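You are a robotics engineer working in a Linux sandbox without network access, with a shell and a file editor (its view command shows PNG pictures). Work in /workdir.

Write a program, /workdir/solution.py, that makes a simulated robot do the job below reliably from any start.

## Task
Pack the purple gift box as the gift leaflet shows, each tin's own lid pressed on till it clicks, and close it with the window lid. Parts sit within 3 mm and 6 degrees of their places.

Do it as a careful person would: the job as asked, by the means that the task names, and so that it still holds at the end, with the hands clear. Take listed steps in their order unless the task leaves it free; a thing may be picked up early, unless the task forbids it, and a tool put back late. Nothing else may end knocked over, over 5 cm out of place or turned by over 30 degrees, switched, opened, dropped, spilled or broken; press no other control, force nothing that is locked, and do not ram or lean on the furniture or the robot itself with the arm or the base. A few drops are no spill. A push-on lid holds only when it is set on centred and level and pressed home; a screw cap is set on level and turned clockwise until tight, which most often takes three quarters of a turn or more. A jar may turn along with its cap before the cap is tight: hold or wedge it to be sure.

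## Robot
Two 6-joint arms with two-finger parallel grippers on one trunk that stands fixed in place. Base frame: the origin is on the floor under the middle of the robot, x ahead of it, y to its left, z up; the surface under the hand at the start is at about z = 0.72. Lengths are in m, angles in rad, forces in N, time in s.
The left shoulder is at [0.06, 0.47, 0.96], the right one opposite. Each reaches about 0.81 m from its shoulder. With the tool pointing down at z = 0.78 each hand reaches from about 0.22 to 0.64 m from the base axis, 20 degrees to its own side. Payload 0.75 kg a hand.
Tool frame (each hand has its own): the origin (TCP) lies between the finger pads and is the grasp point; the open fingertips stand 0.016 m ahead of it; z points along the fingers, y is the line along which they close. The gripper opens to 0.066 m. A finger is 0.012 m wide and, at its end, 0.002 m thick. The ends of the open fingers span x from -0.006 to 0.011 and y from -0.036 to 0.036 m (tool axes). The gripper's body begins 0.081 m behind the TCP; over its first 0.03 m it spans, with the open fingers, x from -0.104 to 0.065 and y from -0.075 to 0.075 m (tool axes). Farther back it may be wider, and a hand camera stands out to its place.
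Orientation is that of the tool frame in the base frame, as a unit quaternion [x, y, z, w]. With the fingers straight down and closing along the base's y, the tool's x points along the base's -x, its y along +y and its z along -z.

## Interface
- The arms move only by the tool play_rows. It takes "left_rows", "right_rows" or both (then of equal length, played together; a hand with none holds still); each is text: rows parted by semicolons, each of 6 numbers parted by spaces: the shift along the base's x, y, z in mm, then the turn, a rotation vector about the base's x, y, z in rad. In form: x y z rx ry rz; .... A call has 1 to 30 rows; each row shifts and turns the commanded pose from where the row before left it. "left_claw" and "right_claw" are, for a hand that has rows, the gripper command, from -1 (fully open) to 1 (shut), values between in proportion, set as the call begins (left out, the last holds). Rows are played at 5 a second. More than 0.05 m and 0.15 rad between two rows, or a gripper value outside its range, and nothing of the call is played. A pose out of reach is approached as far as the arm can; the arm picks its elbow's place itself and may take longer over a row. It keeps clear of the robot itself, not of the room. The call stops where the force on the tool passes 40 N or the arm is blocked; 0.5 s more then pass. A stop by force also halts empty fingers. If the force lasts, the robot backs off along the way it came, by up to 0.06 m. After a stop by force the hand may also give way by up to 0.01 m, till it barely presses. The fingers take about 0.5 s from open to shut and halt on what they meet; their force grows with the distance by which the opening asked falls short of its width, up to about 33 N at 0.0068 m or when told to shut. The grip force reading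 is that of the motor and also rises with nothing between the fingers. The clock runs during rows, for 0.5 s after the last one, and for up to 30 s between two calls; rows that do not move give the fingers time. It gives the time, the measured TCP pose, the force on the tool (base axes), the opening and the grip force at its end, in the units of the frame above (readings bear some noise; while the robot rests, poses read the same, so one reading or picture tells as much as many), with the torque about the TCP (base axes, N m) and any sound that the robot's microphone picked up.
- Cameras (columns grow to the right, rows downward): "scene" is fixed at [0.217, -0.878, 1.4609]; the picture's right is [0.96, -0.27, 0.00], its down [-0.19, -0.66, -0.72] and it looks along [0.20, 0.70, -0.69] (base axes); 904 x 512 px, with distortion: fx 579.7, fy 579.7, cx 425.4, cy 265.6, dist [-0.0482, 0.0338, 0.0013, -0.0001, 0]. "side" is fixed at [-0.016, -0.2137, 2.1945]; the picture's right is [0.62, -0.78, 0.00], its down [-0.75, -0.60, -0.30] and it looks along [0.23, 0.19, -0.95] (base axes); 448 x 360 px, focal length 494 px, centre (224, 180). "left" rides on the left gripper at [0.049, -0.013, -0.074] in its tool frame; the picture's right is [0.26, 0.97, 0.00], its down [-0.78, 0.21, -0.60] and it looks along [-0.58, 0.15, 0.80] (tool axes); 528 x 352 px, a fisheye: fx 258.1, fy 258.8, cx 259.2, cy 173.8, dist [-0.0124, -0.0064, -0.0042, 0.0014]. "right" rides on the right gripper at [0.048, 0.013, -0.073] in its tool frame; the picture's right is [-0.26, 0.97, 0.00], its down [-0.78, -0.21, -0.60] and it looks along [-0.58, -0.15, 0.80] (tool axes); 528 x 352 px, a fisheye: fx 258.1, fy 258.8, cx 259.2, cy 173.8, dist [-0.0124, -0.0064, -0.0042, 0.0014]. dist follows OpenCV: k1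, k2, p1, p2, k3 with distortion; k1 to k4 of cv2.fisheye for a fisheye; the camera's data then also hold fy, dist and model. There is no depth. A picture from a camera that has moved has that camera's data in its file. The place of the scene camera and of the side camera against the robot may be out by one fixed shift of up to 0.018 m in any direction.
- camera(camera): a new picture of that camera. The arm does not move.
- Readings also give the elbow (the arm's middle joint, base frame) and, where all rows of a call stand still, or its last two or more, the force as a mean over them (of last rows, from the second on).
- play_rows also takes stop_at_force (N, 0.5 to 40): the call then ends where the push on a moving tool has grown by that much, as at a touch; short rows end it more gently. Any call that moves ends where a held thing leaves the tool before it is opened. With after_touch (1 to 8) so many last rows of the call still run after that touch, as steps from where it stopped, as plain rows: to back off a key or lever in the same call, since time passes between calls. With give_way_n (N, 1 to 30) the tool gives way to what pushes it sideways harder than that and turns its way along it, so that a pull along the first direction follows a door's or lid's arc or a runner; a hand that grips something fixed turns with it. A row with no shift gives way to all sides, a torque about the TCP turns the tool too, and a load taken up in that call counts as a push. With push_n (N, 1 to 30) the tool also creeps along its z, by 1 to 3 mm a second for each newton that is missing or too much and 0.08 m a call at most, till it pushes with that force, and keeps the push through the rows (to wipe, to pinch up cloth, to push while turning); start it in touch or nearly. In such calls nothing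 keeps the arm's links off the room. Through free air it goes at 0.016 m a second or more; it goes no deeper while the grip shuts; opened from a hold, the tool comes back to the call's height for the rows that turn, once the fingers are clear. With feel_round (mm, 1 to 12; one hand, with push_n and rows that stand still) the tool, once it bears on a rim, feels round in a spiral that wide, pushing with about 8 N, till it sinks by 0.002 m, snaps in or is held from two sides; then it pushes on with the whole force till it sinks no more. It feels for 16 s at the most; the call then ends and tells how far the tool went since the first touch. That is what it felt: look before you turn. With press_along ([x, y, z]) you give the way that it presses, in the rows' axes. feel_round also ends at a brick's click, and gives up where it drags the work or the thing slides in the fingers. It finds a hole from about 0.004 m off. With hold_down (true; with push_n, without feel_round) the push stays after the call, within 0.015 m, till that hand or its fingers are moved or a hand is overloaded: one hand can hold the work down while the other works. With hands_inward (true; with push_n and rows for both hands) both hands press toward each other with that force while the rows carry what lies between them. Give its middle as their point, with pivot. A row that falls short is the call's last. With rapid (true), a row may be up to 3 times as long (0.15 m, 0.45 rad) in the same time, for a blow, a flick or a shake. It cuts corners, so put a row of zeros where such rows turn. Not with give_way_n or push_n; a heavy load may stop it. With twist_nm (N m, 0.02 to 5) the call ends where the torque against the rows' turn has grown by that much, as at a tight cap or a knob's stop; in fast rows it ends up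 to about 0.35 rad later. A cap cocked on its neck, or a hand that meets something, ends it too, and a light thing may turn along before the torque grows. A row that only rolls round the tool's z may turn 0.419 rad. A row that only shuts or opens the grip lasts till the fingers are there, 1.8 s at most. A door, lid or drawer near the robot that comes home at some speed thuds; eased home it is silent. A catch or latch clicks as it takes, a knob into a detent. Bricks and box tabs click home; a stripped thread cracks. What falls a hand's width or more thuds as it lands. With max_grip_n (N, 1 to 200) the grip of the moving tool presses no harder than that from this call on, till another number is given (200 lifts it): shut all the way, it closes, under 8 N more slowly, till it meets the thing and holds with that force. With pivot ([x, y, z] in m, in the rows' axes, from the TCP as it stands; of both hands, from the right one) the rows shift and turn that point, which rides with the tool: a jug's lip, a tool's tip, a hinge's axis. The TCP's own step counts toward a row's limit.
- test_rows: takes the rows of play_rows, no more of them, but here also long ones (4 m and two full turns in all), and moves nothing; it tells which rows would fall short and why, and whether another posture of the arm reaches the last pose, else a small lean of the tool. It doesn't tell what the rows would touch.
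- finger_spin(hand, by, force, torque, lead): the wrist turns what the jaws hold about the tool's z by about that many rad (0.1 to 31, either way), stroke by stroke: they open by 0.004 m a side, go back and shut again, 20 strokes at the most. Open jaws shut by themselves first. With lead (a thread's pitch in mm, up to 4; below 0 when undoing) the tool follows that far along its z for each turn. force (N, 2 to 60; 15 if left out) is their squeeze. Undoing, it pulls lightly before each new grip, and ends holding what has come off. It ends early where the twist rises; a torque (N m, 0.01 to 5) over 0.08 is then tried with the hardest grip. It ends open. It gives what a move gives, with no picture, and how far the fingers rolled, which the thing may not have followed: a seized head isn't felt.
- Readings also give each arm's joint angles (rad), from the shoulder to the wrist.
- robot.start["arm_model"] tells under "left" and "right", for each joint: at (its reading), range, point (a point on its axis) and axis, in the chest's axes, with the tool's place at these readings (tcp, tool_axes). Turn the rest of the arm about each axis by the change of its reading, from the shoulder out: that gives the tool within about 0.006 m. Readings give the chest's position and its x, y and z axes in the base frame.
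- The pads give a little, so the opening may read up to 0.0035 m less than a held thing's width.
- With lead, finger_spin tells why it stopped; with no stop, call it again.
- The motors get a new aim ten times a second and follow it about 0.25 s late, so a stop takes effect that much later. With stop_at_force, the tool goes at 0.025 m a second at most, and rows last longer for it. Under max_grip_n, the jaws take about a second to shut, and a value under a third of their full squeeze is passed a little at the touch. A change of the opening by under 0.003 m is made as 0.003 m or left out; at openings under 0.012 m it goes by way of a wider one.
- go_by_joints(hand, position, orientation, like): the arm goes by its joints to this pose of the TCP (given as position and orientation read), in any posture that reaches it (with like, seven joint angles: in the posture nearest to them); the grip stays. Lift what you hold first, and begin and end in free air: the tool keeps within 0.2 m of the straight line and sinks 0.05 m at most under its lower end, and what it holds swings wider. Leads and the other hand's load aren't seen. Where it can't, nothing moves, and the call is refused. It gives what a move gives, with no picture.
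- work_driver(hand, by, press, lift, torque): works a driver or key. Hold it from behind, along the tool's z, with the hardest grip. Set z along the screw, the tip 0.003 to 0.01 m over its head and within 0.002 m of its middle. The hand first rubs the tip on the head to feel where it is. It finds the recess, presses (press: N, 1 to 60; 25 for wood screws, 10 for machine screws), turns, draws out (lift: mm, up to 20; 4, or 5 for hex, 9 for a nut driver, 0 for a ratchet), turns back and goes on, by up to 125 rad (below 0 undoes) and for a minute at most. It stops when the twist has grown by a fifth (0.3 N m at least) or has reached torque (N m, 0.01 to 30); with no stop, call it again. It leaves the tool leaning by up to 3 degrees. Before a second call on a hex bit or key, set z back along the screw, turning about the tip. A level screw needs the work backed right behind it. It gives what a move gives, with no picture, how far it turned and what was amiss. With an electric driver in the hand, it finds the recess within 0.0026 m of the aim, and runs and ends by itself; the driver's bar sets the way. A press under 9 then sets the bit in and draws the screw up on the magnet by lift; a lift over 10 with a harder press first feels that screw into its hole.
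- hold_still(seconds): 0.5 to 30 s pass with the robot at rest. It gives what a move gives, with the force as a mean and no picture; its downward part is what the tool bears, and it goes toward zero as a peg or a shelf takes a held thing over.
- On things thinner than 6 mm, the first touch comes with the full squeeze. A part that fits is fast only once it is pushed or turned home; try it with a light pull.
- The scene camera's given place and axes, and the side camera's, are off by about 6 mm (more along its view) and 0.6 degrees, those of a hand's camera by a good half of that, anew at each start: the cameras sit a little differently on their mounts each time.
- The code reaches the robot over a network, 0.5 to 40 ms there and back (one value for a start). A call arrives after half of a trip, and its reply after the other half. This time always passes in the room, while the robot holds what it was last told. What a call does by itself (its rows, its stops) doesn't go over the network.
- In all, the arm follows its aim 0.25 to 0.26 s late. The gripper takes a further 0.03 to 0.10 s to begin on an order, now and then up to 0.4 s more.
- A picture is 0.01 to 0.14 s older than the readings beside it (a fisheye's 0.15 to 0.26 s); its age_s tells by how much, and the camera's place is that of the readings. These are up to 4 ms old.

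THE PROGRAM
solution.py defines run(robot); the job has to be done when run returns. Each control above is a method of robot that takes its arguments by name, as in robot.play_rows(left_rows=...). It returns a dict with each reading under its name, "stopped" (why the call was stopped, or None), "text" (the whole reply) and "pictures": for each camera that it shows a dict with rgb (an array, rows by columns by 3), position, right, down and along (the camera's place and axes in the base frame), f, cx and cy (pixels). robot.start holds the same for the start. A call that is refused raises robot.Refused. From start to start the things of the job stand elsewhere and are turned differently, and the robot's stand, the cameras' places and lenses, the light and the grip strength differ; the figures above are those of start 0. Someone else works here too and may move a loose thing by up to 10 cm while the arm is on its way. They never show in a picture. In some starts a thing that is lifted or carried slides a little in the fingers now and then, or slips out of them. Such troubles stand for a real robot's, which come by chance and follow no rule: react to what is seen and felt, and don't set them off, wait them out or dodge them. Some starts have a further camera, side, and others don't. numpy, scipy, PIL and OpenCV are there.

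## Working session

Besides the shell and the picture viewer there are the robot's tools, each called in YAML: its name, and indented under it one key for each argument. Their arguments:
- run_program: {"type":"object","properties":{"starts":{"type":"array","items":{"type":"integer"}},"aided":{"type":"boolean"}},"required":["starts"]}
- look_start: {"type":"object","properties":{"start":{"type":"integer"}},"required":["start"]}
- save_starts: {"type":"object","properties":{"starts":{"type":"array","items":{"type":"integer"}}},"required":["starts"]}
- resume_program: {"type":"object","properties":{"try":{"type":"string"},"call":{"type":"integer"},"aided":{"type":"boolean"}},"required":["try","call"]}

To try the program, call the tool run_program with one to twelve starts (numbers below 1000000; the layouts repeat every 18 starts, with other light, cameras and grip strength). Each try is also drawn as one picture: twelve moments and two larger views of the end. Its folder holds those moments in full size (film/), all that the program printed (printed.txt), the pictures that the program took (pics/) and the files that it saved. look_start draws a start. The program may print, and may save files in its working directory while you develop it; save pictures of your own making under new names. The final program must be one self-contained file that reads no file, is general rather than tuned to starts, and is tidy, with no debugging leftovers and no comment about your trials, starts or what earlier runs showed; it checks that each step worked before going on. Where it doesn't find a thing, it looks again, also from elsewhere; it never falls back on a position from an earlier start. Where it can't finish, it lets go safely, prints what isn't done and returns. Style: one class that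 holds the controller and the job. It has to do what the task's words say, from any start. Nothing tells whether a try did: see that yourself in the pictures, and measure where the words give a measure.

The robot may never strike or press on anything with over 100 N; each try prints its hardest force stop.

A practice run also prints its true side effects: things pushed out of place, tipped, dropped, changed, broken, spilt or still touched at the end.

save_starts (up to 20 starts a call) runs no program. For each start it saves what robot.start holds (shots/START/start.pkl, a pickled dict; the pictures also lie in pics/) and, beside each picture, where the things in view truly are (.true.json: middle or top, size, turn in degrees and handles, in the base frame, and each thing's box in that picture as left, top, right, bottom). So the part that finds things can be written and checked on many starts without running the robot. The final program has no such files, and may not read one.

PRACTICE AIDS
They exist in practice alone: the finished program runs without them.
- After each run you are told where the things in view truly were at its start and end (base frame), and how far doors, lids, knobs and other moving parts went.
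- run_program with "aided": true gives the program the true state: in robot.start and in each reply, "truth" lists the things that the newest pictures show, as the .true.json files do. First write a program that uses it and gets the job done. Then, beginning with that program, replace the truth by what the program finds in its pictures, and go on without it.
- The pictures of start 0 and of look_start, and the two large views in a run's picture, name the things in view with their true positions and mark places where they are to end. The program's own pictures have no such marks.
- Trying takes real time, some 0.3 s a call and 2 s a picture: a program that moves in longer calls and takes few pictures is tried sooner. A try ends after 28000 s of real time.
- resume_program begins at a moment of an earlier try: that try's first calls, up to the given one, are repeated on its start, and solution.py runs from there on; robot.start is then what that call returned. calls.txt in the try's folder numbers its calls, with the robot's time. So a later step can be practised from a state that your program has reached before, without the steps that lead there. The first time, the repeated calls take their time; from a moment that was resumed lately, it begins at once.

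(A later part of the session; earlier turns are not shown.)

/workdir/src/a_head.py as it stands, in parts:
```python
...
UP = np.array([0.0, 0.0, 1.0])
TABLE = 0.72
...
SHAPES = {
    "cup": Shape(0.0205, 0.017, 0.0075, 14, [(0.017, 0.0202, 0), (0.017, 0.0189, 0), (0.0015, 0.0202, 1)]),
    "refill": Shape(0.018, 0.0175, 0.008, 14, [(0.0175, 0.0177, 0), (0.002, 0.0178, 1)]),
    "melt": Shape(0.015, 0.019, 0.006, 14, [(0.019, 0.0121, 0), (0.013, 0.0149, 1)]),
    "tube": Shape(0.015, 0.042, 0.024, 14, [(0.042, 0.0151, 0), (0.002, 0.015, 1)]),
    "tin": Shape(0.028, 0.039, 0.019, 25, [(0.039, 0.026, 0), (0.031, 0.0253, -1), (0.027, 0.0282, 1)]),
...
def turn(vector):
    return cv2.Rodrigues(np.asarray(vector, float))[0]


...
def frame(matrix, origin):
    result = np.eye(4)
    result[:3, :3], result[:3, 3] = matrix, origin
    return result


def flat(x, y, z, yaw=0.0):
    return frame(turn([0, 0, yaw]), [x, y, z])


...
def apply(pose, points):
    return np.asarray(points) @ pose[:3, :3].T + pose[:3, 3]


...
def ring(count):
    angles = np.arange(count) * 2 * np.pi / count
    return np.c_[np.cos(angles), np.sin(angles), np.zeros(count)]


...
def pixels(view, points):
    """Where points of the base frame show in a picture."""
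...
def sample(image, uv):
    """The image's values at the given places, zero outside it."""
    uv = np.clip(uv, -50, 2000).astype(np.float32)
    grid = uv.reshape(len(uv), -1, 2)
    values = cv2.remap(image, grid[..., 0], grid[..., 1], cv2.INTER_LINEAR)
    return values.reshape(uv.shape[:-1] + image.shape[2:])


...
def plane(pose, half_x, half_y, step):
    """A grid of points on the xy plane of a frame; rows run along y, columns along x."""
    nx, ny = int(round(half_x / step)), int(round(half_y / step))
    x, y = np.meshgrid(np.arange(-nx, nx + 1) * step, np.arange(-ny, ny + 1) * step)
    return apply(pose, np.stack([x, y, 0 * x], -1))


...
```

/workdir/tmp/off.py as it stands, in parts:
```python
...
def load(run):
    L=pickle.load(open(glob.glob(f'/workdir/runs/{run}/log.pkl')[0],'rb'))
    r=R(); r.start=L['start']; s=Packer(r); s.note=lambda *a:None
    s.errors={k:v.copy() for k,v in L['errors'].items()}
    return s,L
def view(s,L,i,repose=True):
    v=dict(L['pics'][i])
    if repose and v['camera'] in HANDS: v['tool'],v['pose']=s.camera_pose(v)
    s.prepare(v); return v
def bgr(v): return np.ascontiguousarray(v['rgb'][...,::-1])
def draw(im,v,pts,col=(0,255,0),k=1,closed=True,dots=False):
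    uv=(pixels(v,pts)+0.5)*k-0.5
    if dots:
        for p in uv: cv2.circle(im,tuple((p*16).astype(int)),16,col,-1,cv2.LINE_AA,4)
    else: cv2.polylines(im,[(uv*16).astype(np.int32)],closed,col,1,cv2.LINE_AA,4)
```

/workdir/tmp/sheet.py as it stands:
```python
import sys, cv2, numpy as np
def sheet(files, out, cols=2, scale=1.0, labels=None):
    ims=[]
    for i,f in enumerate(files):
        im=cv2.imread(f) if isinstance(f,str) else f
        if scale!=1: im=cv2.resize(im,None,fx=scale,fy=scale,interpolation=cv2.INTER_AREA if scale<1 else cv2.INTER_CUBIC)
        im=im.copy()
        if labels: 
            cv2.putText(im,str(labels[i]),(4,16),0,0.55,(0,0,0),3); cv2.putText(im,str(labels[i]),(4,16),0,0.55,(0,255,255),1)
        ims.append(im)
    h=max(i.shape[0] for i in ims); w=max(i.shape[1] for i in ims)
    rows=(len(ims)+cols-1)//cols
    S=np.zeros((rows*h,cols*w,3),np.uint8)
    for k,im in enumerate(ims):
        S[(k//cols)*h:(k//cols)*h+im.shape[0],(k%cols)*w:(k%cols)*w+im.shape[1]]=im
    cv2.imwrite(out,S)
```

```bash
cd /workdir; cat src/e_plan.py src/z_dev.py src/x5.py; cat tmp/off.py; cat runs/012_start5/log.txt | head -150
```

```text
    # ---------------------------------------------------------------- choosing how to stand the hand

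    @staticmethod
    def hull(width):
        """Points on the outside of the fingers, the camera and the gripper's body (tool axes)."""
        back = np.array([0, 0.004, 0.008, 0.014, 0.022, 0.034, 0.05])
        finger = [[x * (0.006 + 0.15 * b), side * (width / 2 + y * (0.002 + 0.5 * b)), TIP - b]
                  for b in back for x in (-1, 0, 1) for y in (0, 1) for side in (-1, 1)]
        body = [[x, y, -0.079] for x in np.linspace(-0.104, 0.066, 7) for y in np.linspace(-0.075, 0.075, 6)]
        camera = [[x, y, -0.066] for x in (0.035, 0.066) for y in (-0.03, 0, 0.03)]
        return np.array(finger), np.array(body + camera)

    def obstacles(self, but=()):
        """What stands about, as upright cylinders: x, y, radius, top."""
        rows = [[*apply(part["pose"], part["shape"].height / 2 * UP)[:2], part["shape"].radius,
                 apply(part["pose"], part["shape"].height * UP)[2]]
                for part in self.parts if part["pose"] is not None and not any(part is other for other in but)]
        wall = apply(self.box, polygon(np.array([[-1, -1, 0], [1, -1, 0], [1, 1, 0], [-1, 1, 0]]) * [0.106, 0.081, 0], 36))
        return np.array(rows + [[x, y, 0.002, TABLE + 0.02] for x, y, _ in wall])

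    def hindrance(self, hand, tool, width, obstacles):
        """How awkward a pose is, by reach and by what the hand comes near; above 1 it won't do."""
        slack = min(self.slack(hand, tool), self.slack(hand, nudged(tool, np.r_[0.03 * UP, 0, 0, 0])))
        if slack < 0:
            return 2.0 - slack
        cost = 0.6 * max(0, 1 - slack / 0.03) ** 2
        for points, room in zip(self.hull(width), (0.004, 0.015)):
            points = apply(tool, points)
            beside = np.linalg.norm(points[:, None, :2] - obstacles[:, :2], axis=2) - obstacles[:, 2]
            gap = np.maximum(beside, points[:, None, 2] - obstacles[:, 3]).min()
            cost += 0.8 * max(0, 1 - gap / room) ** 2
        return cost

    @staticmethod
    def grasp_pose(shape, pose, yaw, lean):
        """The tool's pose with its fingertips on a part."""
        axes = turn(np.cross(UP, pose[:3, 2])) @ attitude(yaw, lean)
        pinch = apply(pose, (shape.tips + 0.005 + 0.003 * abs(lean)) * UP)
        return frame(axes, pinch - (TIP - 0.005) * axes[:, 2])

    def best_grasp(self, hand, shape, pose, lean, width, obstacles):
        """The least awkward way to have the fingers on a part at this lean: cost and yaw."""
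        toward = pose[:2, 3] - self.links[hand]["shoulder"][:2]
        outward = np.arctan2(toward[1], toward[0])
        return min((self.hindrance(hand, self.grasp_pose(shape, pose, outward + swing, lean), width, obstacles)
                    + 0.04 * abs(swing), outward + swing) for swing in np.arange(-11, 12) * 0.25)

    def plan_move(self, hand, part, target):
        """Cost, yaw and lean of the best grasp that takes a part to the target pose."""
        shape, obstacles = part["shape"], self.obstacles([part])
        options = []
        for lean in (0.0, 0.15, -0.15, 0.3, -0.3, 0.42):
            taking, yaw = self.best_grasp(hand, shape, part["pose"], lean, self.gape(shape), obstacles)
            leaving = self.best_grasp(hand, shape, target, lean, 2 * shape.radius + 0.005, obstacles)[0]
            options.append((max(taking, leaving) + 0.3 * min(taking, leaving) + 0.5 * abs(lean), yaw, lean))
        return min(options)

    @staticmethod
    def gape(shape):
        return min(OPEN, 2 * shape.radius + 0.014)

    def plan_release(self, hand, part, held, target):
        """Cost and pose of the held part at the target, turned about its axis as suits the hand best."""
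        obstacles, options = self.obstacles([part]), []
        for spin in np.arange(32) * np.pi / 16:
            pose = target @ flat(0, 0, 0, spin)
            tool = pose @ inverse(held)
            cost = self.hindrance(hand, tool, 2 * part["shape"].radius + 0.005, obstacles)
            options.append((cost + 0.04 * abs(self.solve(hand, tool)[0][5]), pose))
        return min(options, key=lambda option: option[0])

import pickle, time
np.set_printoptions(precision=1, suppress=True, linewidth=200)
class Dev(Packer):
    def __init__(s, robot):
        s.pics=[]; s.moves=[]; s.tag=''; s.truth=robot.start.get('truth'); s.lines=[]
        super().__init__(robot)
    def note(s,*a):
        s.lines.append('[%.0f] '%s.reading['clock']+' '.join(str(x) for x in a))
    def look(s,camera):
        rob=s.robot
        class W:
            def camera(_,camera):
                r=rob.camera(camera=camera); s.truth=r.get('truth'); return r
        s.robot=W()
        try: v=super().look(camera)
        finally: s.robot=rob
        s.pics.append(dict({k:x for k,x in v.items() if k in('rgb','f','fy','cx','cy','dist','model','camera','pose','tool','joints','mount','opening')},tag=s.tag,truth=s.truth,clock=s.reading['clock'],box=s.box))
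        s.note('pic',len(s.pics)-1,camera,s.tag)
        return v
    def play(s,hand,aims,**o):
        q0=s.joints(hand); ok=super().play(hand,aims,**o)
        s.moves.append((hand,q0,aims[-1],s.joints(hand),ok,{k:v for k,v in s.reading.items() if k not in('truth','pictures')},o))
        t=s.reading['text']
        if not ok or not t.startswith('clock') or 'sound' in t: s.note('!!',s.reading['stopped'],[l for l in t.split('\n') if not l.startswith(('left_','right_','chest','clock')) and 'joints allow' not in l])
        return ok
    def things(s,name): return [t for t in s.truth if name in t['name']]
    def save(s):
        pickle.dump(dict(pics=s.pics,moves=s.moves,errors=s.errors,links=s.links,start={k:v for k,v in s.robot.start.items() if k!='pictures'}),open('log.pkl','wb'))
        open('log.txt','w').write('\n'.join(s.lines)+'\n')
def run(robot):
    s=Dev(robot)
    try: job(s)
    finally: s.save()
KEY={'cup':'cup','refill':'refill','melt':'melt','tube':'tube','candle':'tin','lid':'lid'}
def kind_of(name): return [KEY[k] for k in KEY if k in name][0]
def home(h): return frame(attitude(0,0),[0.33,0.47*(1 if h=='left' else -1),0.98])
def lift(T,dz): return nudged(T,np.r_[0,0,dz,0,0,0])
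def tru(s,name,near):
    b=s.things('box')
    ts=s.things(name)
    if not b or not ts: return None
    B=flat(*b[0]['centre'][:2],INSERT,np.radians(b[0]['yaw']))
    t=min(ts,key=lambda t:np.linalg.norm(apply(inverse(B),t['centre'])[:2]-near[:2]))
    return ((apply(inverse(B),t['centre'])[:2]-near[:2])*1000).round(1),t['foot_top_z'],t['tilt']
def pick(s,h,part,yaw,lean):
    sh=part['shape']; s.tag='pre '+part['name']
    s.grip(h,s.gape(sh),200,1)
    for k in range(2):
        G=s.grasp_pose(sh,part['pose'],yaw,lean); s.travel(h,lift(G,sh.height-sh.tips+0.018),0.83 if k==0 else 0)
        P,sc,share=s.measure_part(s.look(h),sh,apply(part['pose'],sh.height*UP)); d=P[:3,3]-part['pose'][:3,3]
        s.note('seen',d*1000,'foot %.1f tilt %.1f sc %.2f %.2f'%((P[2,3]-TABLE)*1000,np.degrees(np.arccos(P[2,2])),sc,share))
        if sc<0.35: return None
        if P[2,2]>np.cos(0.1): P=flat(*apply(P,sh.height*UP)[:2],P[2,3])
        part['pose']=P
        if np.linalg.norm(d)<0.004: break
    G=s.grasp_pose(sh,P,yaw,lean)
    s.follow(h,s.line(h,lift(G,sh.height-sh.tips+0.004)),stride=0.01,rest=1); e0=difference(lift(G,sh.height-sh.tips+0.004),s.tool(h))
    s.follow(h,s.line(h,G),stride=0.005,rest=1); s.note('at grasp',e0[:3]*1000,difference(G,s.tool(h))*1000,s.reading[h+'_force'])
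    s.settle(h,G,0.0015,0.0015,2)
    w=s.grip(h,0,sh.grip,6); held=inverse(s.tool(h))@P; s.note('grip',w,s.reading[h+'_grasp_force'],'held',held[:3,3]*1000)
    held[1,3]=0; s.tag='gripped '+part['name']
    H,sc,share=s.measure_held(s.look(h),sh,held); s.pics[-1]['part']=s.tool(h)@H; s.note('held0',difference(H,held)*1000,'%.2f %.2f'%(sc,share))
    s.follow(h,s.line(h,lift(s.tool(h),0.03)),stride=0.015)
    return H
def place(s,h,part,held,target,rim,off):
    sh=part['shape']; cost,P=s.plan_release(h,part,held,s.box@target); rel=inverse(s.box)@P; s.tag='hover '+part['name']
    s.travel(h,lift(P@inverse(held),rim+0.012),0.83)
    v=s.look(h); H,sc,share=s.measure_held(v,sh,held); s.pics[-1]['part']=v['tool']@H
    bodies=[(p['shape'],p['pose']) for p in s.parts if p.get('done')]+[(sh,v['tool']@H)]
    B,info,n=s.fit_box(s.without(v,bodies),s.box,firmness([.003,.003,.001,.004,.004,.01]),(5,3,2,2))
    s.note('cost %.2f held'%cost,difference(H,held)*1000,'%.2f %.2f'%(sc,share),'box',n,difference(B,s.box)*1000)
    P=B@rel; P[:3,:3]=(s.box@rel)[:3,:3]; P[:2,3]+=off; G=P@inverse(H)
    for dz in(rim+0.007,rim+0.003,rim,rim-0.003,rim-0.006,rim-0.009):
        s.follow(h,s.line(h,lift(G,dz)),stride=0.003,rest=1,learn=dz>rim+0.001)
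        e=((s.tool(h)@H)[:3,3]-P[:3,3]+[*off,-rim])*1000; s.note('  dz %.0f'%((dz-rim)*1000),'err',e,'r %.1f'%np.hypot(*e[:2]),'F',s.reading[h+'_force'][2])
        if e[2]<-3.5: break
    s.tag='down '+part['name']; v=s.look(h); H2,sc,share=s.measure_held(v,sh,H); s.note('slip',difference(H2,H)*1000,'%.2f %.2f'%(sc,share))
    s.grip(h,2*sh.radius+0.005,200,4); s.follow(h,s.line(h,lift(s.tool(h),0.05)),stride=0.015,rest=2)
    s.tag='after '+part['name']; v=s.look(h); part['pose']=P; part['done']=True
    B2,info,n=s.fit_box(s.without(v,[(p['shape'],p['pose']) for p in s.parts if p.get('done')]),B,firmness([.003,.003,.001,.004,.004,.01]),(5,3,2,2))
    s.note('RESULT',part['name'],tru(s,part['name'],target[:3,3]),'box moved',n,difference(B2,B)[[0,1,5]]*1000); s.box=flat(*B2[:2,3],INSERT,yaw_of(B2))
def job(s):
    T0=list(s.truth)
    b=s.things('box')[0]; s.box=B0=flat(*b['centre'][:2],INSERT,np.radians(b['yaw']))
    s.rebase('left',home('left')); s.rebase('right')
    h='left' if b['centre'][1]>0.03 else 'right'
    if h=='left': s.travel('right',home('right'),0.9)
    s.tag='calib'; s.calibrate(h); s.note('errors',s.errors[h]*1000)
    sh0=s.links[h]['shoulder']; a=np.arctan2(*(s.box[:3,3]-sh0)[1::-1])-np.arctan2(*(B0[:3,3]-sh0)[1::-1]); M=flat(*sh0,a)@flat(*-sh0)
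    for t in T0:
        if 'box' not in t['name']: s.parts.append(dict(name=t['name'],shape=SHAPES[kind_of(t['name'])],pose=flat(*apply(M,t['centre'])[:2],TABLE+MAT)))
    get=lambda n:[p for p in s.parts if n in p['name']]
    if h=='right': todo=[(get(n)[0],i,-FLOOR,0) for n,i in(('pink',7),('green',8),('orange',9),('blue',10),('gold',0),('black',1),('silver',2))]
    else: todo=[(p,3+i,-FLOOR,0) for i,p in enumerate(get('cup'))]+[(p,3+i,0.0155,0.0015) for i,p in enumerate(get('refill'))]
    for k,(p,i,rim,up) in enumerate(todo):
        target=flat(*POCKETS[i,:2],FLOOR+up); cost,yaw,lean=s.plan_move(h,p,s.box@target); s.note('=====',p['name'],'cost %.2f lean %.2f'%(cost,lean))
        if cost>1.5: continue
        held=pick(s,h,p,yaw,lean)
        if held is not None: place(s,h,p,held,target,rim,np.zeros(2))
    s.travel(h,s.viewpoint(h,s.box[:3,3],0.2,0,0.1),0.85); s.tag='end'; s.look(h)
    s.travel(h,home(h),0.9)
"""offline helper: load a run's log into a Packer"""
import pickle, glob, sys, numpy as np, cv2
sys.path.insert(0,'/workdir/tmp')
from sheet import sheet
src=''.join(open(f).read() for f in sorted(glob.glob('/workdir/src/[a-m]_*.py')))
exec(compile(src,'packer','exec'),globals())
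np.set_printoptions(precision=2,suppress=True,linewidth=200)
class R: pass
def load(run):
    L=pickle.load(open(glob.glob(f'/workdir/runs/{run}/log.pkl')[0],'rb'))
    r=R(); r.start=L['start']; s=Packer(r); s.note=lambda *a:None
    s.errors={k:v.copy() for k,v in L['errors'].items()}
    return s,L
def view(s,L,i,repose=True):
    v=dict(L['pics'][i])
    if repose and v['camera'] in HANDS: v['tool'],v['pose']=s.camera_pose(v)
    s.prepare(v); return v
def bgr(v): return np.ascontiguousarray(v['rgb'][...,::-1])
def draw(im,v,pts,col=(0,255,0),k=1,closed=True,dots=False):
    uv=(pixels(v,pts)+0.5)*k-0.5
    if dots:
        for p in uv: cv2.circle(im,tuple((p*16).astype(int)),16,col,-1,cv2.LINE_AA,4)
    else: cv2.polylines(im,[(uv*16).astype(np.int32)],closed,col,1,cv2.LINE_AA,4)
[11] pic 0 left calib
[11] calib left 0.76 296 [-24.8  -7.2  -2.9 -18.   64.   -2.2]
[14] pic 1 left calib
[14] calib left 0.73 296 [ 1.4  4.9  2.2  6.  -7.8 45.3]
[19] pic 2 left calib
[19] calib left 0.71 253 [  1.1   2.    0.1 -12.7  14.1  38. ]
[23] pic 3 left calib
[23] calib left 0.77 315 [-1.7  1.5  0.3  4.4  8.5 21.7]
[27] pic 4 left calib
[27] calib left 0.69 264 [-0.6  1.1 -0.5 -0.4 -1.7  0.5]
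[30] pic 5 left calib
[30] calib left 0.72 233 [-0.   0.3 -0.1 -2.5  3.2  0.8]
[33] pic 6 left calib
[33] calib left 0.75 274 [ 0.6 -0.6 -0.4 -1.6  0.7  5.9]
[36] pic 7 left calib
[36] calib left 0.73 302 [-0.1  0.1 -0.5  0.5  4.2  1.3]
[38] pic 8 left calib
[38] calib left 0.71 292 [ 0.4 -0.7  0.3 -2.6  1.9  0.1]
[42] pic 9 left calib
[42] calib left 0.7 260 [ 0.3  0.9  0.1  4.  -1.  -3.3]
[42] errors [ -0.3   7.8 -13.3  43.6 -34.1  90.7  -0.5   4.    2.3   4.1   0.1   2.8]
[42] ===== red tea light cup cost 0.12 lean -0.15
[48] pic 10 left pre red tea light cup
[48] seen [ 9.9 -0.4 -0.5] foot 5.5 tilt 5.4 sc 0.68 0.53
[49] pic 11 left pre red tea light cup
[49] seen [ 1.5  1.9 -0.3] foot 5.2 tilt 5.0 sc 0.65 0.57
[51] at grasp [-0.2 -0.3  0.6] [ 0.5 -0.3  0.2 -1.  -0.2  2. ] [-5.3, -0.6, 5.4]
[54] grip 0.0396 11.9 held [-1.  -0.8 23.6]
[54] pic 12 left gripped red tea light cup
[54] held0 [ 1.  -0.2 -3.2  2.1 25.   0.3] 0.60 0.66
[61] pic 13 left hover red tea light cup
[61] cost 0.04 held [ -1.1   0.3   0.    2.2 -26.    0.3] 0.72 0.72 box 138 [ 0.1  0.1 -0.  -3.   0.6 -0.4]
[62]   dz 7 err [ 0.9 -0.6  6.5] r 1.1 F 1.9
[63]   dz 3 err [-1.2  1.   1. ] r 1.6 F 2.2
[64]   dz 0 err [-0.2 -0.7  2.7] r 0.7 F 1.5
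[66]   dz -3 err [ 0.3  0.4 -2.3] r 0.5 F 2.9
[67]   dz -6 err [ 1.8 -1.  -4.2] r 2.1 F 3.3
[67] pic 14 left down red tea light cup
[67] slip [ -0.6  -0.    0.2   0.6 -74.9   0.1] 0.73 0.77
[70] pic 15 left after red tea light cup
[70] RESULT red tea light cup (array([-0. ,  0.8]), [0.725, 0.742], 0) box moved 200 [-0.9 -0.3  2. ]
[70] ===== red tea light cup cost 0.11 lean 0.00
[76] pic 16 left pre red tea light cup
[76] seen [ 9.3 -2.  -2.8] foot 3.2 tilt 1.4 sc 0.69 0.59
[77] pic 17 left pre red tea light cup
[77] seen [ 0.1 -0.5  2.7] foot 5.9 tilt 0.8 sc 0.67 0.58
[79] at grasp [-0.4 -0.4 -0.6] [ 0.2 -0.1 -0.1 -4.2 -2.1  6.5] [-5.7, 2.8, 5.4]
[82] grip 0.04 11.4 held [ 1.1  0.5 23.5]
[82] pic 18 left gripped red tea light cup
[82] held0 [ 1.   0.  -2.8  1.7 -0.5 -0. ] 0.57 0.81
[87] pic 19 left hover red tea light cup
[87] cost 0.15 held [-0.  -0.  -0.2  2.7  3.5 -0.2] 0.69 0.77 box 85 [ 0.   0.3 -0.7 -0.1 -1.5  0.5]
[89]   dz 7 err [ 1.2 -1.7  6.8] r 2.0 F 2.9
[90]   dz 3 err [ 0.1 -0.1  3.3] r 0.1 F -3.8
[93]   dz 0 err [-0.7  1.6 -2.4] r 1.7 F 4.4
[94]   dz -3 err [ 0.4  0.4 -3.6] r 0.6 F 2.9
[94] pic 20 left down red tea light cup
[94] slip [ 1.7 -1.2 -2.7  1.6 28.6 -0.3] 0.70 0.49
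[98] pic 21 left after red tea light cup
[98] RESULT red tea light cup (array([0.1, 0.5]), [0.725, 0.742], 0) box moved 130 [-0.2 -0.1 -1.3]
[98] ===== red tea light cup cost 0.20 lean 0.30
[104] pic 22 left pre red tea light cup
[104] seen [ 8.8 -0.8  1.9] foot 7.9 tilt 0.4 sc 0.69 0.79
[105] pic 23 left pre red tea light cup
[105] seen [ 0.4 -0.7  1.1] foot 9.1 tilt 0.4 sc 0.68 0.81
[107] at grasp [-0.5  0.6  0.5] [-1.9 -0.2  0.4 -0.9  5.3 -1.3] [2.8, 0.5, 5.0]
[111] grip 0.0392 13.2 held [ 4.8  2.8 22.7]
[111] pic 24 left gripped red tea light cup
[111] held0 [ 0.2  0.3  0.7  2.8 -4.3 -0.8] 0.66 0.75
[117] pic 25 left hover red tea light cup
[117] cost 0.00 held [ 0.6 -0.2 -0.  -1.7  8.3  0.6] 0.62 0.72 box 102 [ 0.7  0.6 -0.7  1.7 -1.5  0.1]
[118]   dz 7 err [ 0.1 -0.5  7.7] r 0.5 F 3.5
[119]   dz 3 err [ 0.7 -0.9  4.1] r 1.2 F 3.8
[120]   dz 0 err [-0.7  0.3 -0.7] r 0.8 F 3.0
[121]   dz -3 err [ 0.8 -0.8 -2.8] r 1.1 F 2.6
[122]   dz -6 err [ 1.5 -1.3 -4.5] r 2.0 F 5.3
[122] pic 26 left down red tea light cup
[122] slip [-0.5  0.1  0.6  4.7 -7.6 -1.5] 0.63 0.55
[126] pic 27 left after red tea light cup
[126] RESULT red tea light cup (array([1.1, 0.2]), [0.725, 0.742], 0) box moved 148 [ 0.8 -0.9  9.3]
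[126] ===== red tea light cup cost 0.26 lean 0.42
[132] pic 28 left pre red tea light cup
[132] seen [ 7.6 -1.9  1.5] foot 7.5 tilt 0.2 sc 0.70 0.80
[133] pic 29 left pre red tea light cup
[133] seen [ 0.1 -0.1  1. ] foot 8.6 tilt 0.1 sc 0.72 0.81
[135] at grasp [0.3 0.2 0.3] [ 0.  -0.1  0.5  0.1  1.8  3.7] [-6.6, 4.2, 5.1]
[138] grip 0.04 11.6 held [ 6.4 -1.4 22.6]
[138] pic 30 left gripped red tea light cup
[138] held0 [-0.8 -0.   0.6 -0.1 -5.9  0.1] 0.67 0.69
[144] pic 31 left hover red tea light cup
[144] cost 0.03 held [-0.  -0.4 -0.4 -0.3  7.6  0.1] 0.65 0.69 box 66 [ 0.3  0.5 -0.4  0.5 -0.7 -0.8]
[145]   dz 7 err [-0.4  0.6  6.6] r 0.7 F 2.4
[146]   dz 3 err [ 0.1 -0.5  4.4] r 0.6 F 3.5
[147]   dz 0 err [ 1.8 -1.9  3.3] r 2.6 F 4.3
[148]   dz -3 err [ 1.7 -0.8  1.2] r 1.9 F 2.6
[150]   dz -6 err [ 1.2 -1.7 -0.9] r 2.1 F 5.7
[151]   dz -9 err [ 2.3 -3.2 -0.7] r 3.9 F 5.7
[151] pic 32 left down red tea light cup
[151] slip [  -2.2    0.5    1.     0.3 -184.6   -0.1] 0.62 0.56
[155] pic 33 left after red tea light cup
[155] RESULT red tea light cup (array([ 1. , -0.5]), [0.725, 0.742], 0) box moved 58 [ 0.8 -0.7  3.2]
[155] ===== tea light refill cost 0.83 lean 0.00
[161] pic 34 left pre tea light refill
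[161] seen [10.2 -8.1 -1.3] foot 4.7 tilt 19.0 sc 0.70 0.87
[162] pic 35 left pre tea light refill
[162] seen [ 1.  -0.2  0.6] foot 5.3 tilt 19.3 sc 0.71 0.92
[165] at grasp [ 0.3 -0.6  0. ] [ 0.2  1.1  1.1 -5.3 -3.4  0.3] [-7.5, -1.1, 5.3]
[167] grip 0.0344 12.1 held [ 1.6  0.8 22.1]
[167] pic 36 left gripped tea light refill
[167] held0 [-0.2 -0.  -0.5 -1.8  3.6 -0. ] 0.64 0.88
[173] pic 37 left hover tea light refill
[173] cost 0.82 held [ 0.1  0.  -0.4 -3.1  5.5  0. ] 0.69 0.95 box 75 [-0.2 -0.7 -0.5 -0.2 -0.2  0. ]
[174]   dz 7 err [0.2 2.9 6.7] r 2.9 F 3.3
[176]   dz 3 err [-1.3 -1.   1.8] r 1.6 F 3.6
[177]   dz 0 err [ 0.3  1.1 -1.5] r 1.2 F 2.2
[178]   dz -3 err [ 0.1  1.  -3.2] r 1.0 F 1.7
[179]   dz -6 err [ 1.5 -0.5 -5.4] r 1.5 F 3.1
[179] pic 38 left down tea light refill
[179] slip [ 1.1  0.1 -1.2 -2.1 34.3  0.1] 0.65 0.82
[183] pic 39 left after tea light refill
[183] RESULT tea light refill (array([-0.1,  0.1]), [0.728, 0.756], 0) box moved 108 [-0.1 -0.2 -0.2]
[183] ===== tea light refill cost 0.86 lean 0.15
[187] pic 40 left pre tea light refill
[187] seen [ 1.9 18.  -5.6] foot 0.4 tilt 0.4 sc 0.10 0.00
[187] ===== tea light refill cost 1.05 lean 0.30
[190] pic 41 left pre tea light refill
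[190] seen [ 9.1 -4.2 -2.3] foot 3.7 tilt 2.2 sc 0.72 0.70
[191] pic 42 left pre tea light refill
[191] seen [0.4 0.2 2.6] foot 6.3 tilt 1.5 sc 0.75 0.89
[194] at grasp [-0.7 -1.8  0.6] [ 0.2 -0.2  0.9  1.7 -2.5 -6.6] [2.1, 0.1, 4.6]
[196] grip 0.0344 12.5 held [ 4.5 -0.1 23. ]
[196] pic 43 left gripped tea light refill
[196] held0 [ -1.4   0.1  -0.2  -3.2 -29.3   0.9] 0.69 0.79
[202] pic 44 left hover tea light refill
[202] cost 0.83 held [ 0.6 -0.1 -0.3 -0.4  6.2  0.1] 0.74 0.98 box 107 [ 0.2  0.8 -1.2  1.2 -0.3  0.8]
[203]   dz 7 err [ 0.2 -1.4  8.5] r 1.5 F 4.0
[204]   dz 3 err [0.8 0.3 2.7] r 0.9 F 3.7
[206]   dz 0 err [ 0.2 -1.3  0.1] r 1.3 F 3.4
[207]   dz -3 err [-0.1  0.7 -4.7] r 0.7 F 3.3
[207] pic 45 left down tea light refill
[207] slip [-0.1  0.2  0.  -0.1  0.8  0. ] 0.77 0.96
[210] pic 46 left after tea light refill
[210] RESULT tea light refill (array([-1. , -1.4]), [0.728, 0.756], 0) box moved 135 [ 0.1 -0.5  0.8]
[210] ===== tea light refill cost 1.05 lean 0.42
[215] pic 47 left pre tea light refill
[215] seen [ 8.1 -4.9 -1.8] foot 4.2 tilt 2.2 sc 0.69 0.71
[216] pic 48 left pre tea light refill
[216] seen [-0.2  0.6  2. ] foot 6.2 tilt 0.8 sc 0.71 0.80
[219] at grasp [-1.3 -0.1  0.1] [-4.3  4.  -6.4  5.2 16.7 14.3] [-7.8, -0.7, 12.3]
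[224] grip 0.0344 12.1 held [ 2.6 -2.7 24.8]
```

```bash
cd /workdir; grep -n -A22 "===== blue" runs/012_start0/log.txt; cat runs/012_start0/log.txt | grep -E "RESULT|slip"; ls runs; python3 - <<'E'
import pickle
d=pickle.load(open('shots/0/start.pkl','rb'))
print(d.keys())
E
cat shots/0/pics/*scene.true.json | head -60
```

```text
63:[94] ===== blue match tube cost 0.00 lean 0.00
64-[98] pic 22 right pre blue match tube
65-[98] seen [ 1.6  3.9 -6.6] foot -0.6 tilt 1.6 sc 0.70 0.73
66-[99] pic 23 right pre blue match tube
67-[99] seen [1.3 0.2 0.5] foot -0.1 tilt 1.7 sc 0.62 0.62
68-[102] at grasp [-0.2 -0.5  0.3] [-0.  -0.2 -0.2 -6.1 -3.7  3. ] [1.1, 2.8, 4.3]
69-[104] grip 0.0285 12.4 held [-0.1  0.2 39.9]
70-[104] pic 24 right gripped blue match tube
71-[104] held0 [ -3.7  -0.2  -1.2  -0.5 -91.4  -0.1] 0.60 0.75
72-[109] pic 25 right hover blue match tube
73-[109] cost 0.00 held [-0.1  0.1 -0.4 -3.1 -6.3 -0.3] 0.69 0.83 box 61 [-0.3  0.   0.1  0.6 -0.3  0.9]
74-[110]   dz 7 err [0.8 0.8 7.7] r 1.2 F 4.0
75-[112]   dz 3 err [0.7 1.  3.7] r 1.2 F 2.2
76-[113]   dz 0 err [-0.6 -0.6 -0.1] r 0.8 F 4.8
77-[114]   dz -3 err [-0.8 -1.1 -2.8] r 1.3 F 3.1
78-[115]   dz -6 err [-0.3 -0.8 -5.6] r 0.8 F 3.4
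79-[115] pic 26 right down blue match tube
80-[115] slip [ 0.4  0.3  0.  -1.8  2.4 -0.2] 0.73 0.83
81-[119] pic 27 right after blue match tube
82-[119] RESULT blue match tube (array([-13.5,  18.7]), [0.726, 0.768], 89) box moved 88 [ 0.3 -0.1 -1.1]
83-[119] ===== gold gift candle cost 0.25 lean 0.42
84-[125] pic 28 right pre gold gift candle
85-[125] seen [-1.9 -2.4  0.8] foot 6.8 tilt 0.8 sc 0.72 0.89
[64] slip [ 0.   0.  -0.1  1.  -2.3 -0. ] 0.45 0.62
[67] RESULT green wax melt (array([-0.5, -0.3]), [0.725, 0.744], 0) box moved 226 [-0.1 -0.4  1.5]
[90] slip [ 1.  -0.2 -1.   1.   8.3 -0.3] 0.55 0.71
[94] RESULT orange wax melt (array([-0.5, -0.3]), [0.725, 0.744], 0) box moved 166 [-1.7  0.1 -3.4]
[115] slip [ 0.4  0.3  0.  -1.8  2.4 -0.2] 0.73 0.83
[119] RESULT blue match tube (array([-13.5,  18.7]), [0.726, 0.768], 89) box moved 88 [ 0.3 -0.1 -1.1]
[145] slip [  2.5   0.5   0.2  -0.3 -29.    0.3] 0.69 0.69
[149] RESULT gold gift candle (array([1. , 0.8]), [0.725, 0.764], 0) box moved 37 [ 0.3  0.2 -0.7]
[182] slip [-0.3 -0.2  0.6  1.4  0.5 -0.2] 0.71 0.68
[185] RESULT black gift candle (array([ 0. , -0.2]), [0.725, 0.764], 0) box moved 129 [-0.9 -0.8 -0.7]
[209] slip [ 0.3 -0.  -0.1  6.5  2.1 -0.1] 0.48 0.78
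[212] RESULT silver gift candle (array([ 1. , -1.2]), [0.725, 0.764], 0) box moved 119 [ 0.6  0.4 -1.5]
002_start7
003_start0
004_start1
004_start13
004_start2
005_start0
006_start0
007_start0
007_start16
007_start5
008_start0
009_start0
010_start0
010_start5
011_start5
012_start0
012_start5
dict_keys(['stopped', 'text', 'clock', 'left_position', 'left_orientation', 'left_force', 'left_ft_torque', 'left_opening', 'left_grasp_force', 'left_joint angles', 'left_elbow', 'right_position', 'right_orientation', 'right_force', 'right_ft_torque', 'right_opening', 'right_grasp_force', 'right_joint angles', 'right_elbow', 'chest position', 'chest axes', 'pictures', 'arm_model'])
{"time_s": 0.0, "things": [{"name": "purple gift box", "centre": [0.42, -0.05, 0.73], "size": [0.226, 0.176, 0.02], "yaw": -90.0, "tilt": 0, "foot_top_z": [0.72, 0.74], "box": [359, 197, 478, 294]}, {"name": "gold gift candle", "centre": [0.443, -0.395, 0.745], "size": [0.056, 0.056, 0.039], "yaw": -90.0, "tilt": 0, "foot_top_z": [0.726, 0.765], "box": [470, 355, 509, 399]}, {"name": "black gift candle", "centre": [0.319, -0.49, 0.739], "size": [0.056, 0.056, 0.039], "yaw": -24.0, "tilt": 0, "foot_top_z": [0.72, 0.759], "box": [406, 432, 448, 482]}, {"name": "silver gift candle", "centre": [0.548, -0.405, 0.745], "size": [0.056, 0.056, 0.039], "yaw": 174.0, "tilt": 0, "foot_top_z": [0.726, 0.765], "box": [537, 344, 577, 388]}, {"name": "red tea light cup", "centre": [0.244, 0.38, 0.734], "size": [0.041, 0.041, 0.017], "yaw": 129.0, "tilt": 17, "foot_top_z": [0.717, 0.75], "box": [288, 131, 307, 147]}, {"name": "tea light refill", "centre": [0.386, 0.367, 0.74], "size": [0.036, 0.036, 0.028], "yaw": -26.0, "tilt": 0, "foot_top_z": [0.726, 0.754], "box": [349, 125, 365, 139]}, {"name": "red tea light cup", "centre":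 [0.272, 0.281, 0.734], "size": [0.041, 0.041, 0.017], "yaw": 0.0, "tilt": 0, "foot_top_z": [0.726, 0.743], "box": [305, 151, 324, 167]}, {"name": "tea light refill", "centre": [0.359, 0.261, 0.74], "size": [0.036, 0.036, 0.028], "yaw": 125.0, "tilt": 0, "foot_top_z": [0.726, 0.754], "box": [346, 150, 362, 165]}, {"name": "red tea light cup", "centre": [0.316, 0.335, 0.734], "size": [0.041, 0.041, 0.017], "yaw": -179.0, "tilt": 0, "foot_top_z": [0.726, 0.743], "box": [321, 137, 340, 151]}, {"name": "tea light refill", "centre": [0.369, 0.161, 0.74], "size": [0.036, 0.036, 0.028], "yaw": 92.0, "tilt": 0, "foot_top_z": [0.726, 0.754], "box": [359, 174, 376, 189]}, {"name": "red tea light cup", "centre": [0.283, 0.139, 0.734], "size": [0.041, 0.041, 0.017], "yaw": -111.0, "tilt": 0, "foot_top_z": [0.726, 0.743], "box": [319, 185, 339, 203]}, {"name": "tea light refill", "centre": [0.369, 0.098, 0.737], "size": [0.036, 0.036, 0.028], "yaw": 106.0, "tilt": 13, "foot_top_z": [0.719, 0.756], "box": [365, 190, 382, 207]}, {"name": "pink wax melt", "centre": [0.441, -0.225, 0.735], "size": [0.03, 0.03, 0.019], "yaw": 0.0, "tilt": 0, "foot_top_z": [0.726, 0.745], "box": [445, 293, 462, 311]}, {"name": "green wax melt", "centre": [0.35, -0.199, 0.735], "size": [0.03, 0.03, 0.019], "yaw": -180.0, "tilt": 0, "foot_top_z": [0.726, 0.745], "box": [390, 293, 407, 311]}, {"name": "orange wax melt", "centre": [0.611, -0.232, 0.73], "size": [0.03, 0.03, 0.019], "yaw": 97.0, "tilt": 0, "foot_top_z": [0.72, 0.739], "box": [538, 278, 555, 296]}, {"name": "blue match tube", "centre": [0.271, -0.274, 0.747], "size": [0.03, 0.03, 0.042], "yaw": -26.0, "tilt": 0, "foot_top_z": [0.726, 0.768], "box": [350, 325, 371, 355]}]}
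```

View /workdir/start0/pics/000_scene.png

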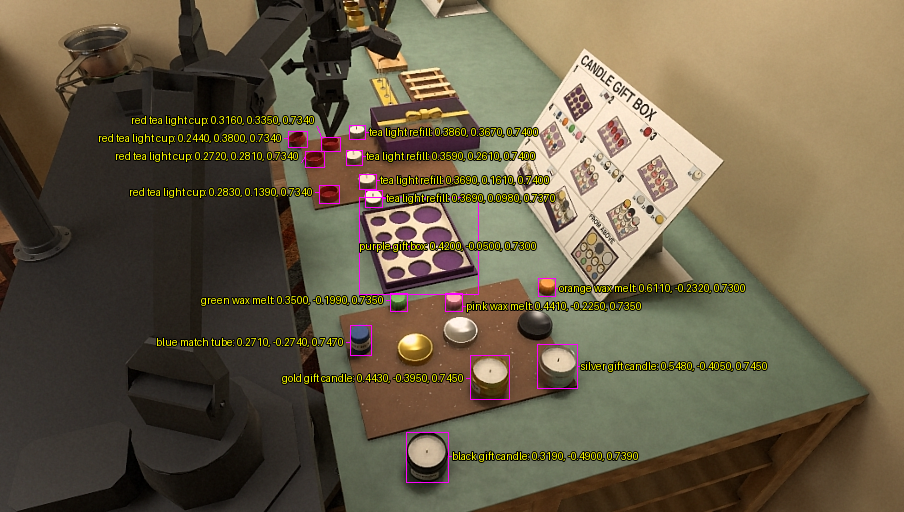

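```bash
cd /workdir; cat tmp/sheet.py; cat > tmp/c1.py <<'E'
from off import *
s,L=load('012_start0')
ims=[]
for i in (22,23,24,25,26,27):
    v=view(s,L,i,False); im=bgr(v)
    p=L['pics'][i].get('part')
    if p is not None:
        for h,r,_ in SHAPES['tube'].edges: draw(im,v,apply(p,ring(40)*r+h*UP))
    ims.append(im)
    t=[t for t in L['pics'][i]['truth'] if 'blue' in t['name']]
    print(i,t)
cv2.imwrite('/workdir/tmp/o.png',np.vstack([np.hstack(ims[:3]),np.hstack(ims[3:])]))
E
cd tmp; python3 c1.py
```

```text
import sys, cv2, numpy as np
def sheet(files, out, cols=2, scale=1.0, labels=None):
    ims=[]
    for i,f in enumerate(files):
        im=cv2.imread(f) if isinstance(f,str) else f
        if scale!=1: im=cv2.resize(im,None,fx=scale,fy=scale,interpolation=cv2.INTER_AREA if scale<1 else cv2.INTER_CUBIC)
        im=im.copy()
        if labels: 
            cv2.putText(im,str(labels[i]),(4,16),0,0.55,(0,0,0),3); cv2.putText(im,str(labels[i]),(4,16),0,0.55,(0,255,255),1)
        ims.append(im)
    h=max(i.shape[0] for i in ims); w=max(i.shape[1] for i in ims)
    rows=(len(ims)+cols-1)//cols
    S=np.zeros((rows*h,cols*w,3),np.uint8)
    for k,im in enumerate(ims):
        S[(k//cols)*h:(k//cols)*h+im.shape[0],(k%cols)*w:(k%cols)*w+im.shape[1]]=im
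    cv2.imwrite(out,S)
22 [{'name': 'blue match tube', 'centre': [0.271, -0.274, 0.747], 'size': [0.03, 0.03, 0.042], 'yaw': -26.0, 'tilt': 0, 'foot_top_z': [0.726, 0.768]}]
23 [{'name': 'blue match tube', 'centre': [0.271, -0.274, 0.747], 'size': [0.03, 0.03, 0.042], 'yaw': -26.0, 'tilt': 0, 'foot_top_z': [0.726, 0.768]}]
24 [{'name': 'blue match tube', 'centre': [0.272, -0.275, 0.747], 'size': [0.03, 0.03, 0.042], 'yaw': -26.0, 'tilt': 0, 'foot_top_z': [0.726, 0.768]}]
25 [{'name': 'blue match tube', 'centre': [0.358, -0.129, 0.773], 'size': [0.03, 0.03, 0.042], 'yaw': -15.0, 'tilt': 5, 'foot_top_z': [0.75, 0.795]}]
26 [{'name': 'blue match tube', 'centre': [0.358, -0.13, 0.753], 'size': [0.03, 0.03, 0.042], 'yaw': -15.0, 'tilt': 6, 'foot_top_z': [0.73, 0.775]}]
27 [{'name': 'blue match tube', 'centre': [0.381, -0.113, 0.747], 'size': [0.03, 0.03, 0.042], 'yaw': -38.0, 'tilt': 89, 'foot_top_z': [0.726, 0.768]}]
```

View /workdir/tmp/o.png

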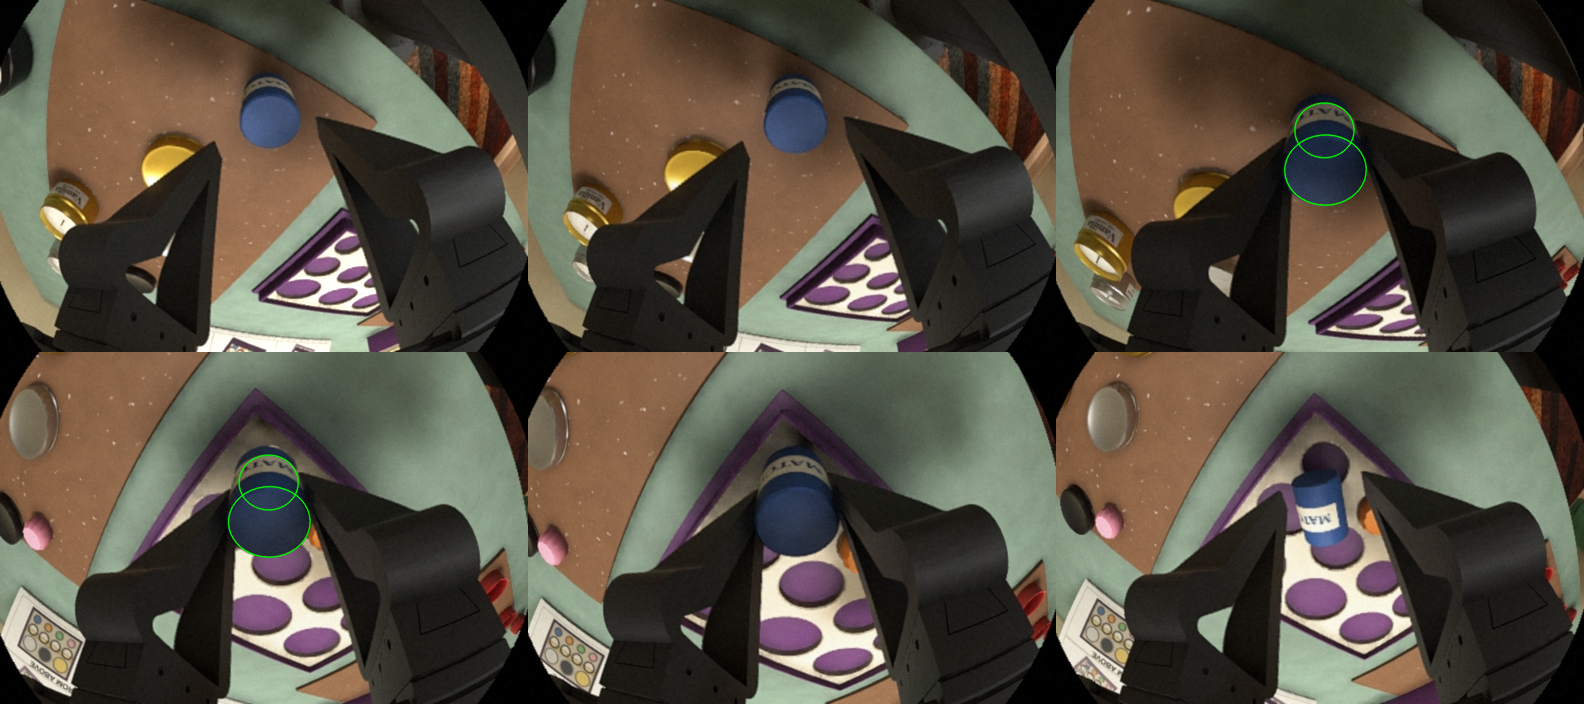

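```bash
cd /workdir; cat tmp/a6.py; python3 - <<'E'
import json,glob,numpy as np
for i in range(18):
    th={}
    for f in sorted(glob.glob(f'shots/{i}/pics/*.true.json')):
        for t in json.load(open(f))['things']: th[(t['name'],tuple(t['centre']))]=t
    th=list(th.values()); b=[t for t in th if 'box' in t['name']][0]
    L=[t for t in th if 'tea' in t['name']]; Rr=[t for t in th if 'tea' not in t['name'] and 'box' not in t['name']]
    d=lambda t,s:np.hypot(t['centre'][0]-.06,t['centre'][1]-.47*s)
    print(i,'box',b['centre'][:2],b['yaw'],'dL %.2f dR %.2f'%(d(b,1),d(b,-1)),'| L n%d %.2f-%.2f'%(len(L),min(d(t,1) for t in L),max(d(t,1) for t in L)),'R n%d %.2f-%.2f'%(len(Rr),min(d(t,-1) for t in Rr),max(d(t,-1) for t in Rr)), 'side' if glob.glob(f'shots/{i}/pics/*side.png') else '')
E
```

```text
from off import *
s,L=load('007_start0')
step=0.001
grid=plane(flat(0.47,0,TABLE+0.015,-np.pi/2)@frame(turn([np.pi,0,0]),[0,0,0]),0.6,0.3,step)
acc=np.zeros(grid.shape); best=np.zeros(grid.shape[:2])
for i,p in enumerate(L['pics']):
    if p['tag'] not in('survey','lid') and i not in (0,25): continue
    v=view(s,L,i); uv=pixels(v,grid); d=grid-v['pose'][:3,3]; w=-d[...,2]/np.linalg.norm(d,axis=-1)
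    g=v['smooth'].max(-1); m=(cv2.blur((g<55).astype(np.float32),(15,15))<0.3).astype(np.float32); m[:8]=0;m[-8:]=0;m[:,:8]=0;m[:,-8:]=0
    m[150:]*=0
    w=w*sample(m,uv); u=w>best; acc[u]=sample(v['smooth'],uv)[u]; best[u]=w[u]
im=np.ascontiguousarray(acc[...,::-1]).astype(np.uint8)
for x in np.arange(.2,.78,.1):
    for y in np.arange(-.5,.6,.1):
        d=np.linalg.norm(grid[...,:2]-[x,y],axis=-1); r,c=np.unravel_index(d.argmin(),d.shape)
        cv2.drawMarker(im,(c,r),(255,255,0),0,8); cv2.putText(im,'%.1f,%.1f'%(x,y),(c+3,r-3),0,0.35,(255,255,0),1)
cv2.imwrite('a.png',im)
0 box [0.42, -0.05] -90.0 dL 0.63 dR 0.55 | L n8 0.20-0.48 R n7 0.26-0.60 side
1 box [0.425, 0.008] -96.0 dL 0.59 dR 0.60 | L n8 0.22-0.47 R n7 0.26-0.60 side
2 box [0.428, -0.005] 170.0 dL 0.60 dR 0.59 | L n8 0.27-0.45 R n7 0.31-0.57 side
3 box [0.47, -0.1] -90.0 dL 0.70 dR 0.55 | L n8 0.28-0.55 R n7 0.29-0.58 side
4 box [0.483, -0.048] -162.0 dL 0.67 dR 0.60 | L n8 0.31-0.52 R n7 0.35-0.71 side
5 box [0.483, 0.055] -93.0 dL 0.59 dR 0.67 | L n8 0.24-0.43 R n7 0.33-0.69 side
6 box [0.409, 0.067] 160.0 dL 0.53 dR 0.64 | L n8 0.21-0.36 R n7 0.29-0.62 side
7 box [0.585, -0.101] -173.0 dL 0.78 dR 0.64 | L n8 0.37-0.57 R n7 0.40-0.69 side
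8 box [0.462, 0.01] 168.0 dL 0.61 dR 0.63 | L n8 0.26-0.43 R n7 0.30-0.63 side
9 box [0.414, -0.091] -6.0 dL 0.66 dR 0.52 | L n8 0.30-0.55 R n7 0.30-0.64 side
10 box [0.438, -0.002] -9.0 dL 0.60 dR 0.60 | L n8 0.24-0.57 R n7 0.29-0.66 side
11 box [0.554, -0.098] -86.0 dL 0.75 dR 0.62 | L n8 0.39-0.58 R n7 0.38-0.69 side
12 box [0.52, 0.0] -90.0 dL 0.66 dR 0.66 | L n8 0.30-0.52 R n7 0.34-0.62 side
13 box [0.461, 0.012] 30.0 dL 0.61 dR 0.63 | L n8 0.21-0.40 R n7 0.24-0.58 side
14 box [0.497, -0.039] -178.0 dL 0.67 dR 0.61 | L n8 0.32-0.54 R n7 0.33-0.68 side
15 box [0.442, -0.105] -174.0 dL 0.69 dR 0.53 | L n8 0.27-0.58 R n7 0.30-0.51 side
16 box [0.597, -0.106] 164.0 dL 0.79 dR 0.65 | L n8 0.40-0.58 R n7 0.41-0.68 side
17 box [0.449, 0.003] -87.0 dL 0.61 dR 0.61 | L n8 0.25-0.48 R n7 0.30-0.61 side
```

```bash
cd /workdir; cat > tmp/c2.py <<'E'
from off import *
import json
ims=[]
for i in range(18):
    d=pickle.load(open(f'/workdir/shots/{i}/start.pkl','rb'))
    v=dict(d['pictures']['scene']); ax=np.column_stack([v['right'],v['down'],v['along']]); v['pose']=frame(Rotation.from_matrix(ax).as_matrix(),v['position'])
    step=0.0027
    grid=plane(flat(0.52,0,TABLE+0.01,-np.pi/2)@frame(turn([np.pi,0,0]),[0,0,0]),0.68,0.36,step)
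    im=np.ascontiguousarray(sample(v['rgb'],pixels(v,grid))[...,::-1])
    def px(x,y): return (int(round((0.68-y)/step)),int(round((0.88-x)/step)))
    for s in(1,-1):
        cv2.circle(im,px(.06,.47*s),int(.66/step),(255,255,0),1)
    for x in (.3,.4,.5,.6,.7):
        cv2.drawMarker(im,px(x,0),(0,255,255),0,6)
    cv2.putText(im,str(i),(4,18),0,0.7,(0,255,255),2)
    ims.append(im)
sheet(ims[:9],'a.png',3); sheet(ims[9:],'b.png',3)
E
cd tmp; python3 c2.py
```

```text
(no output)
```

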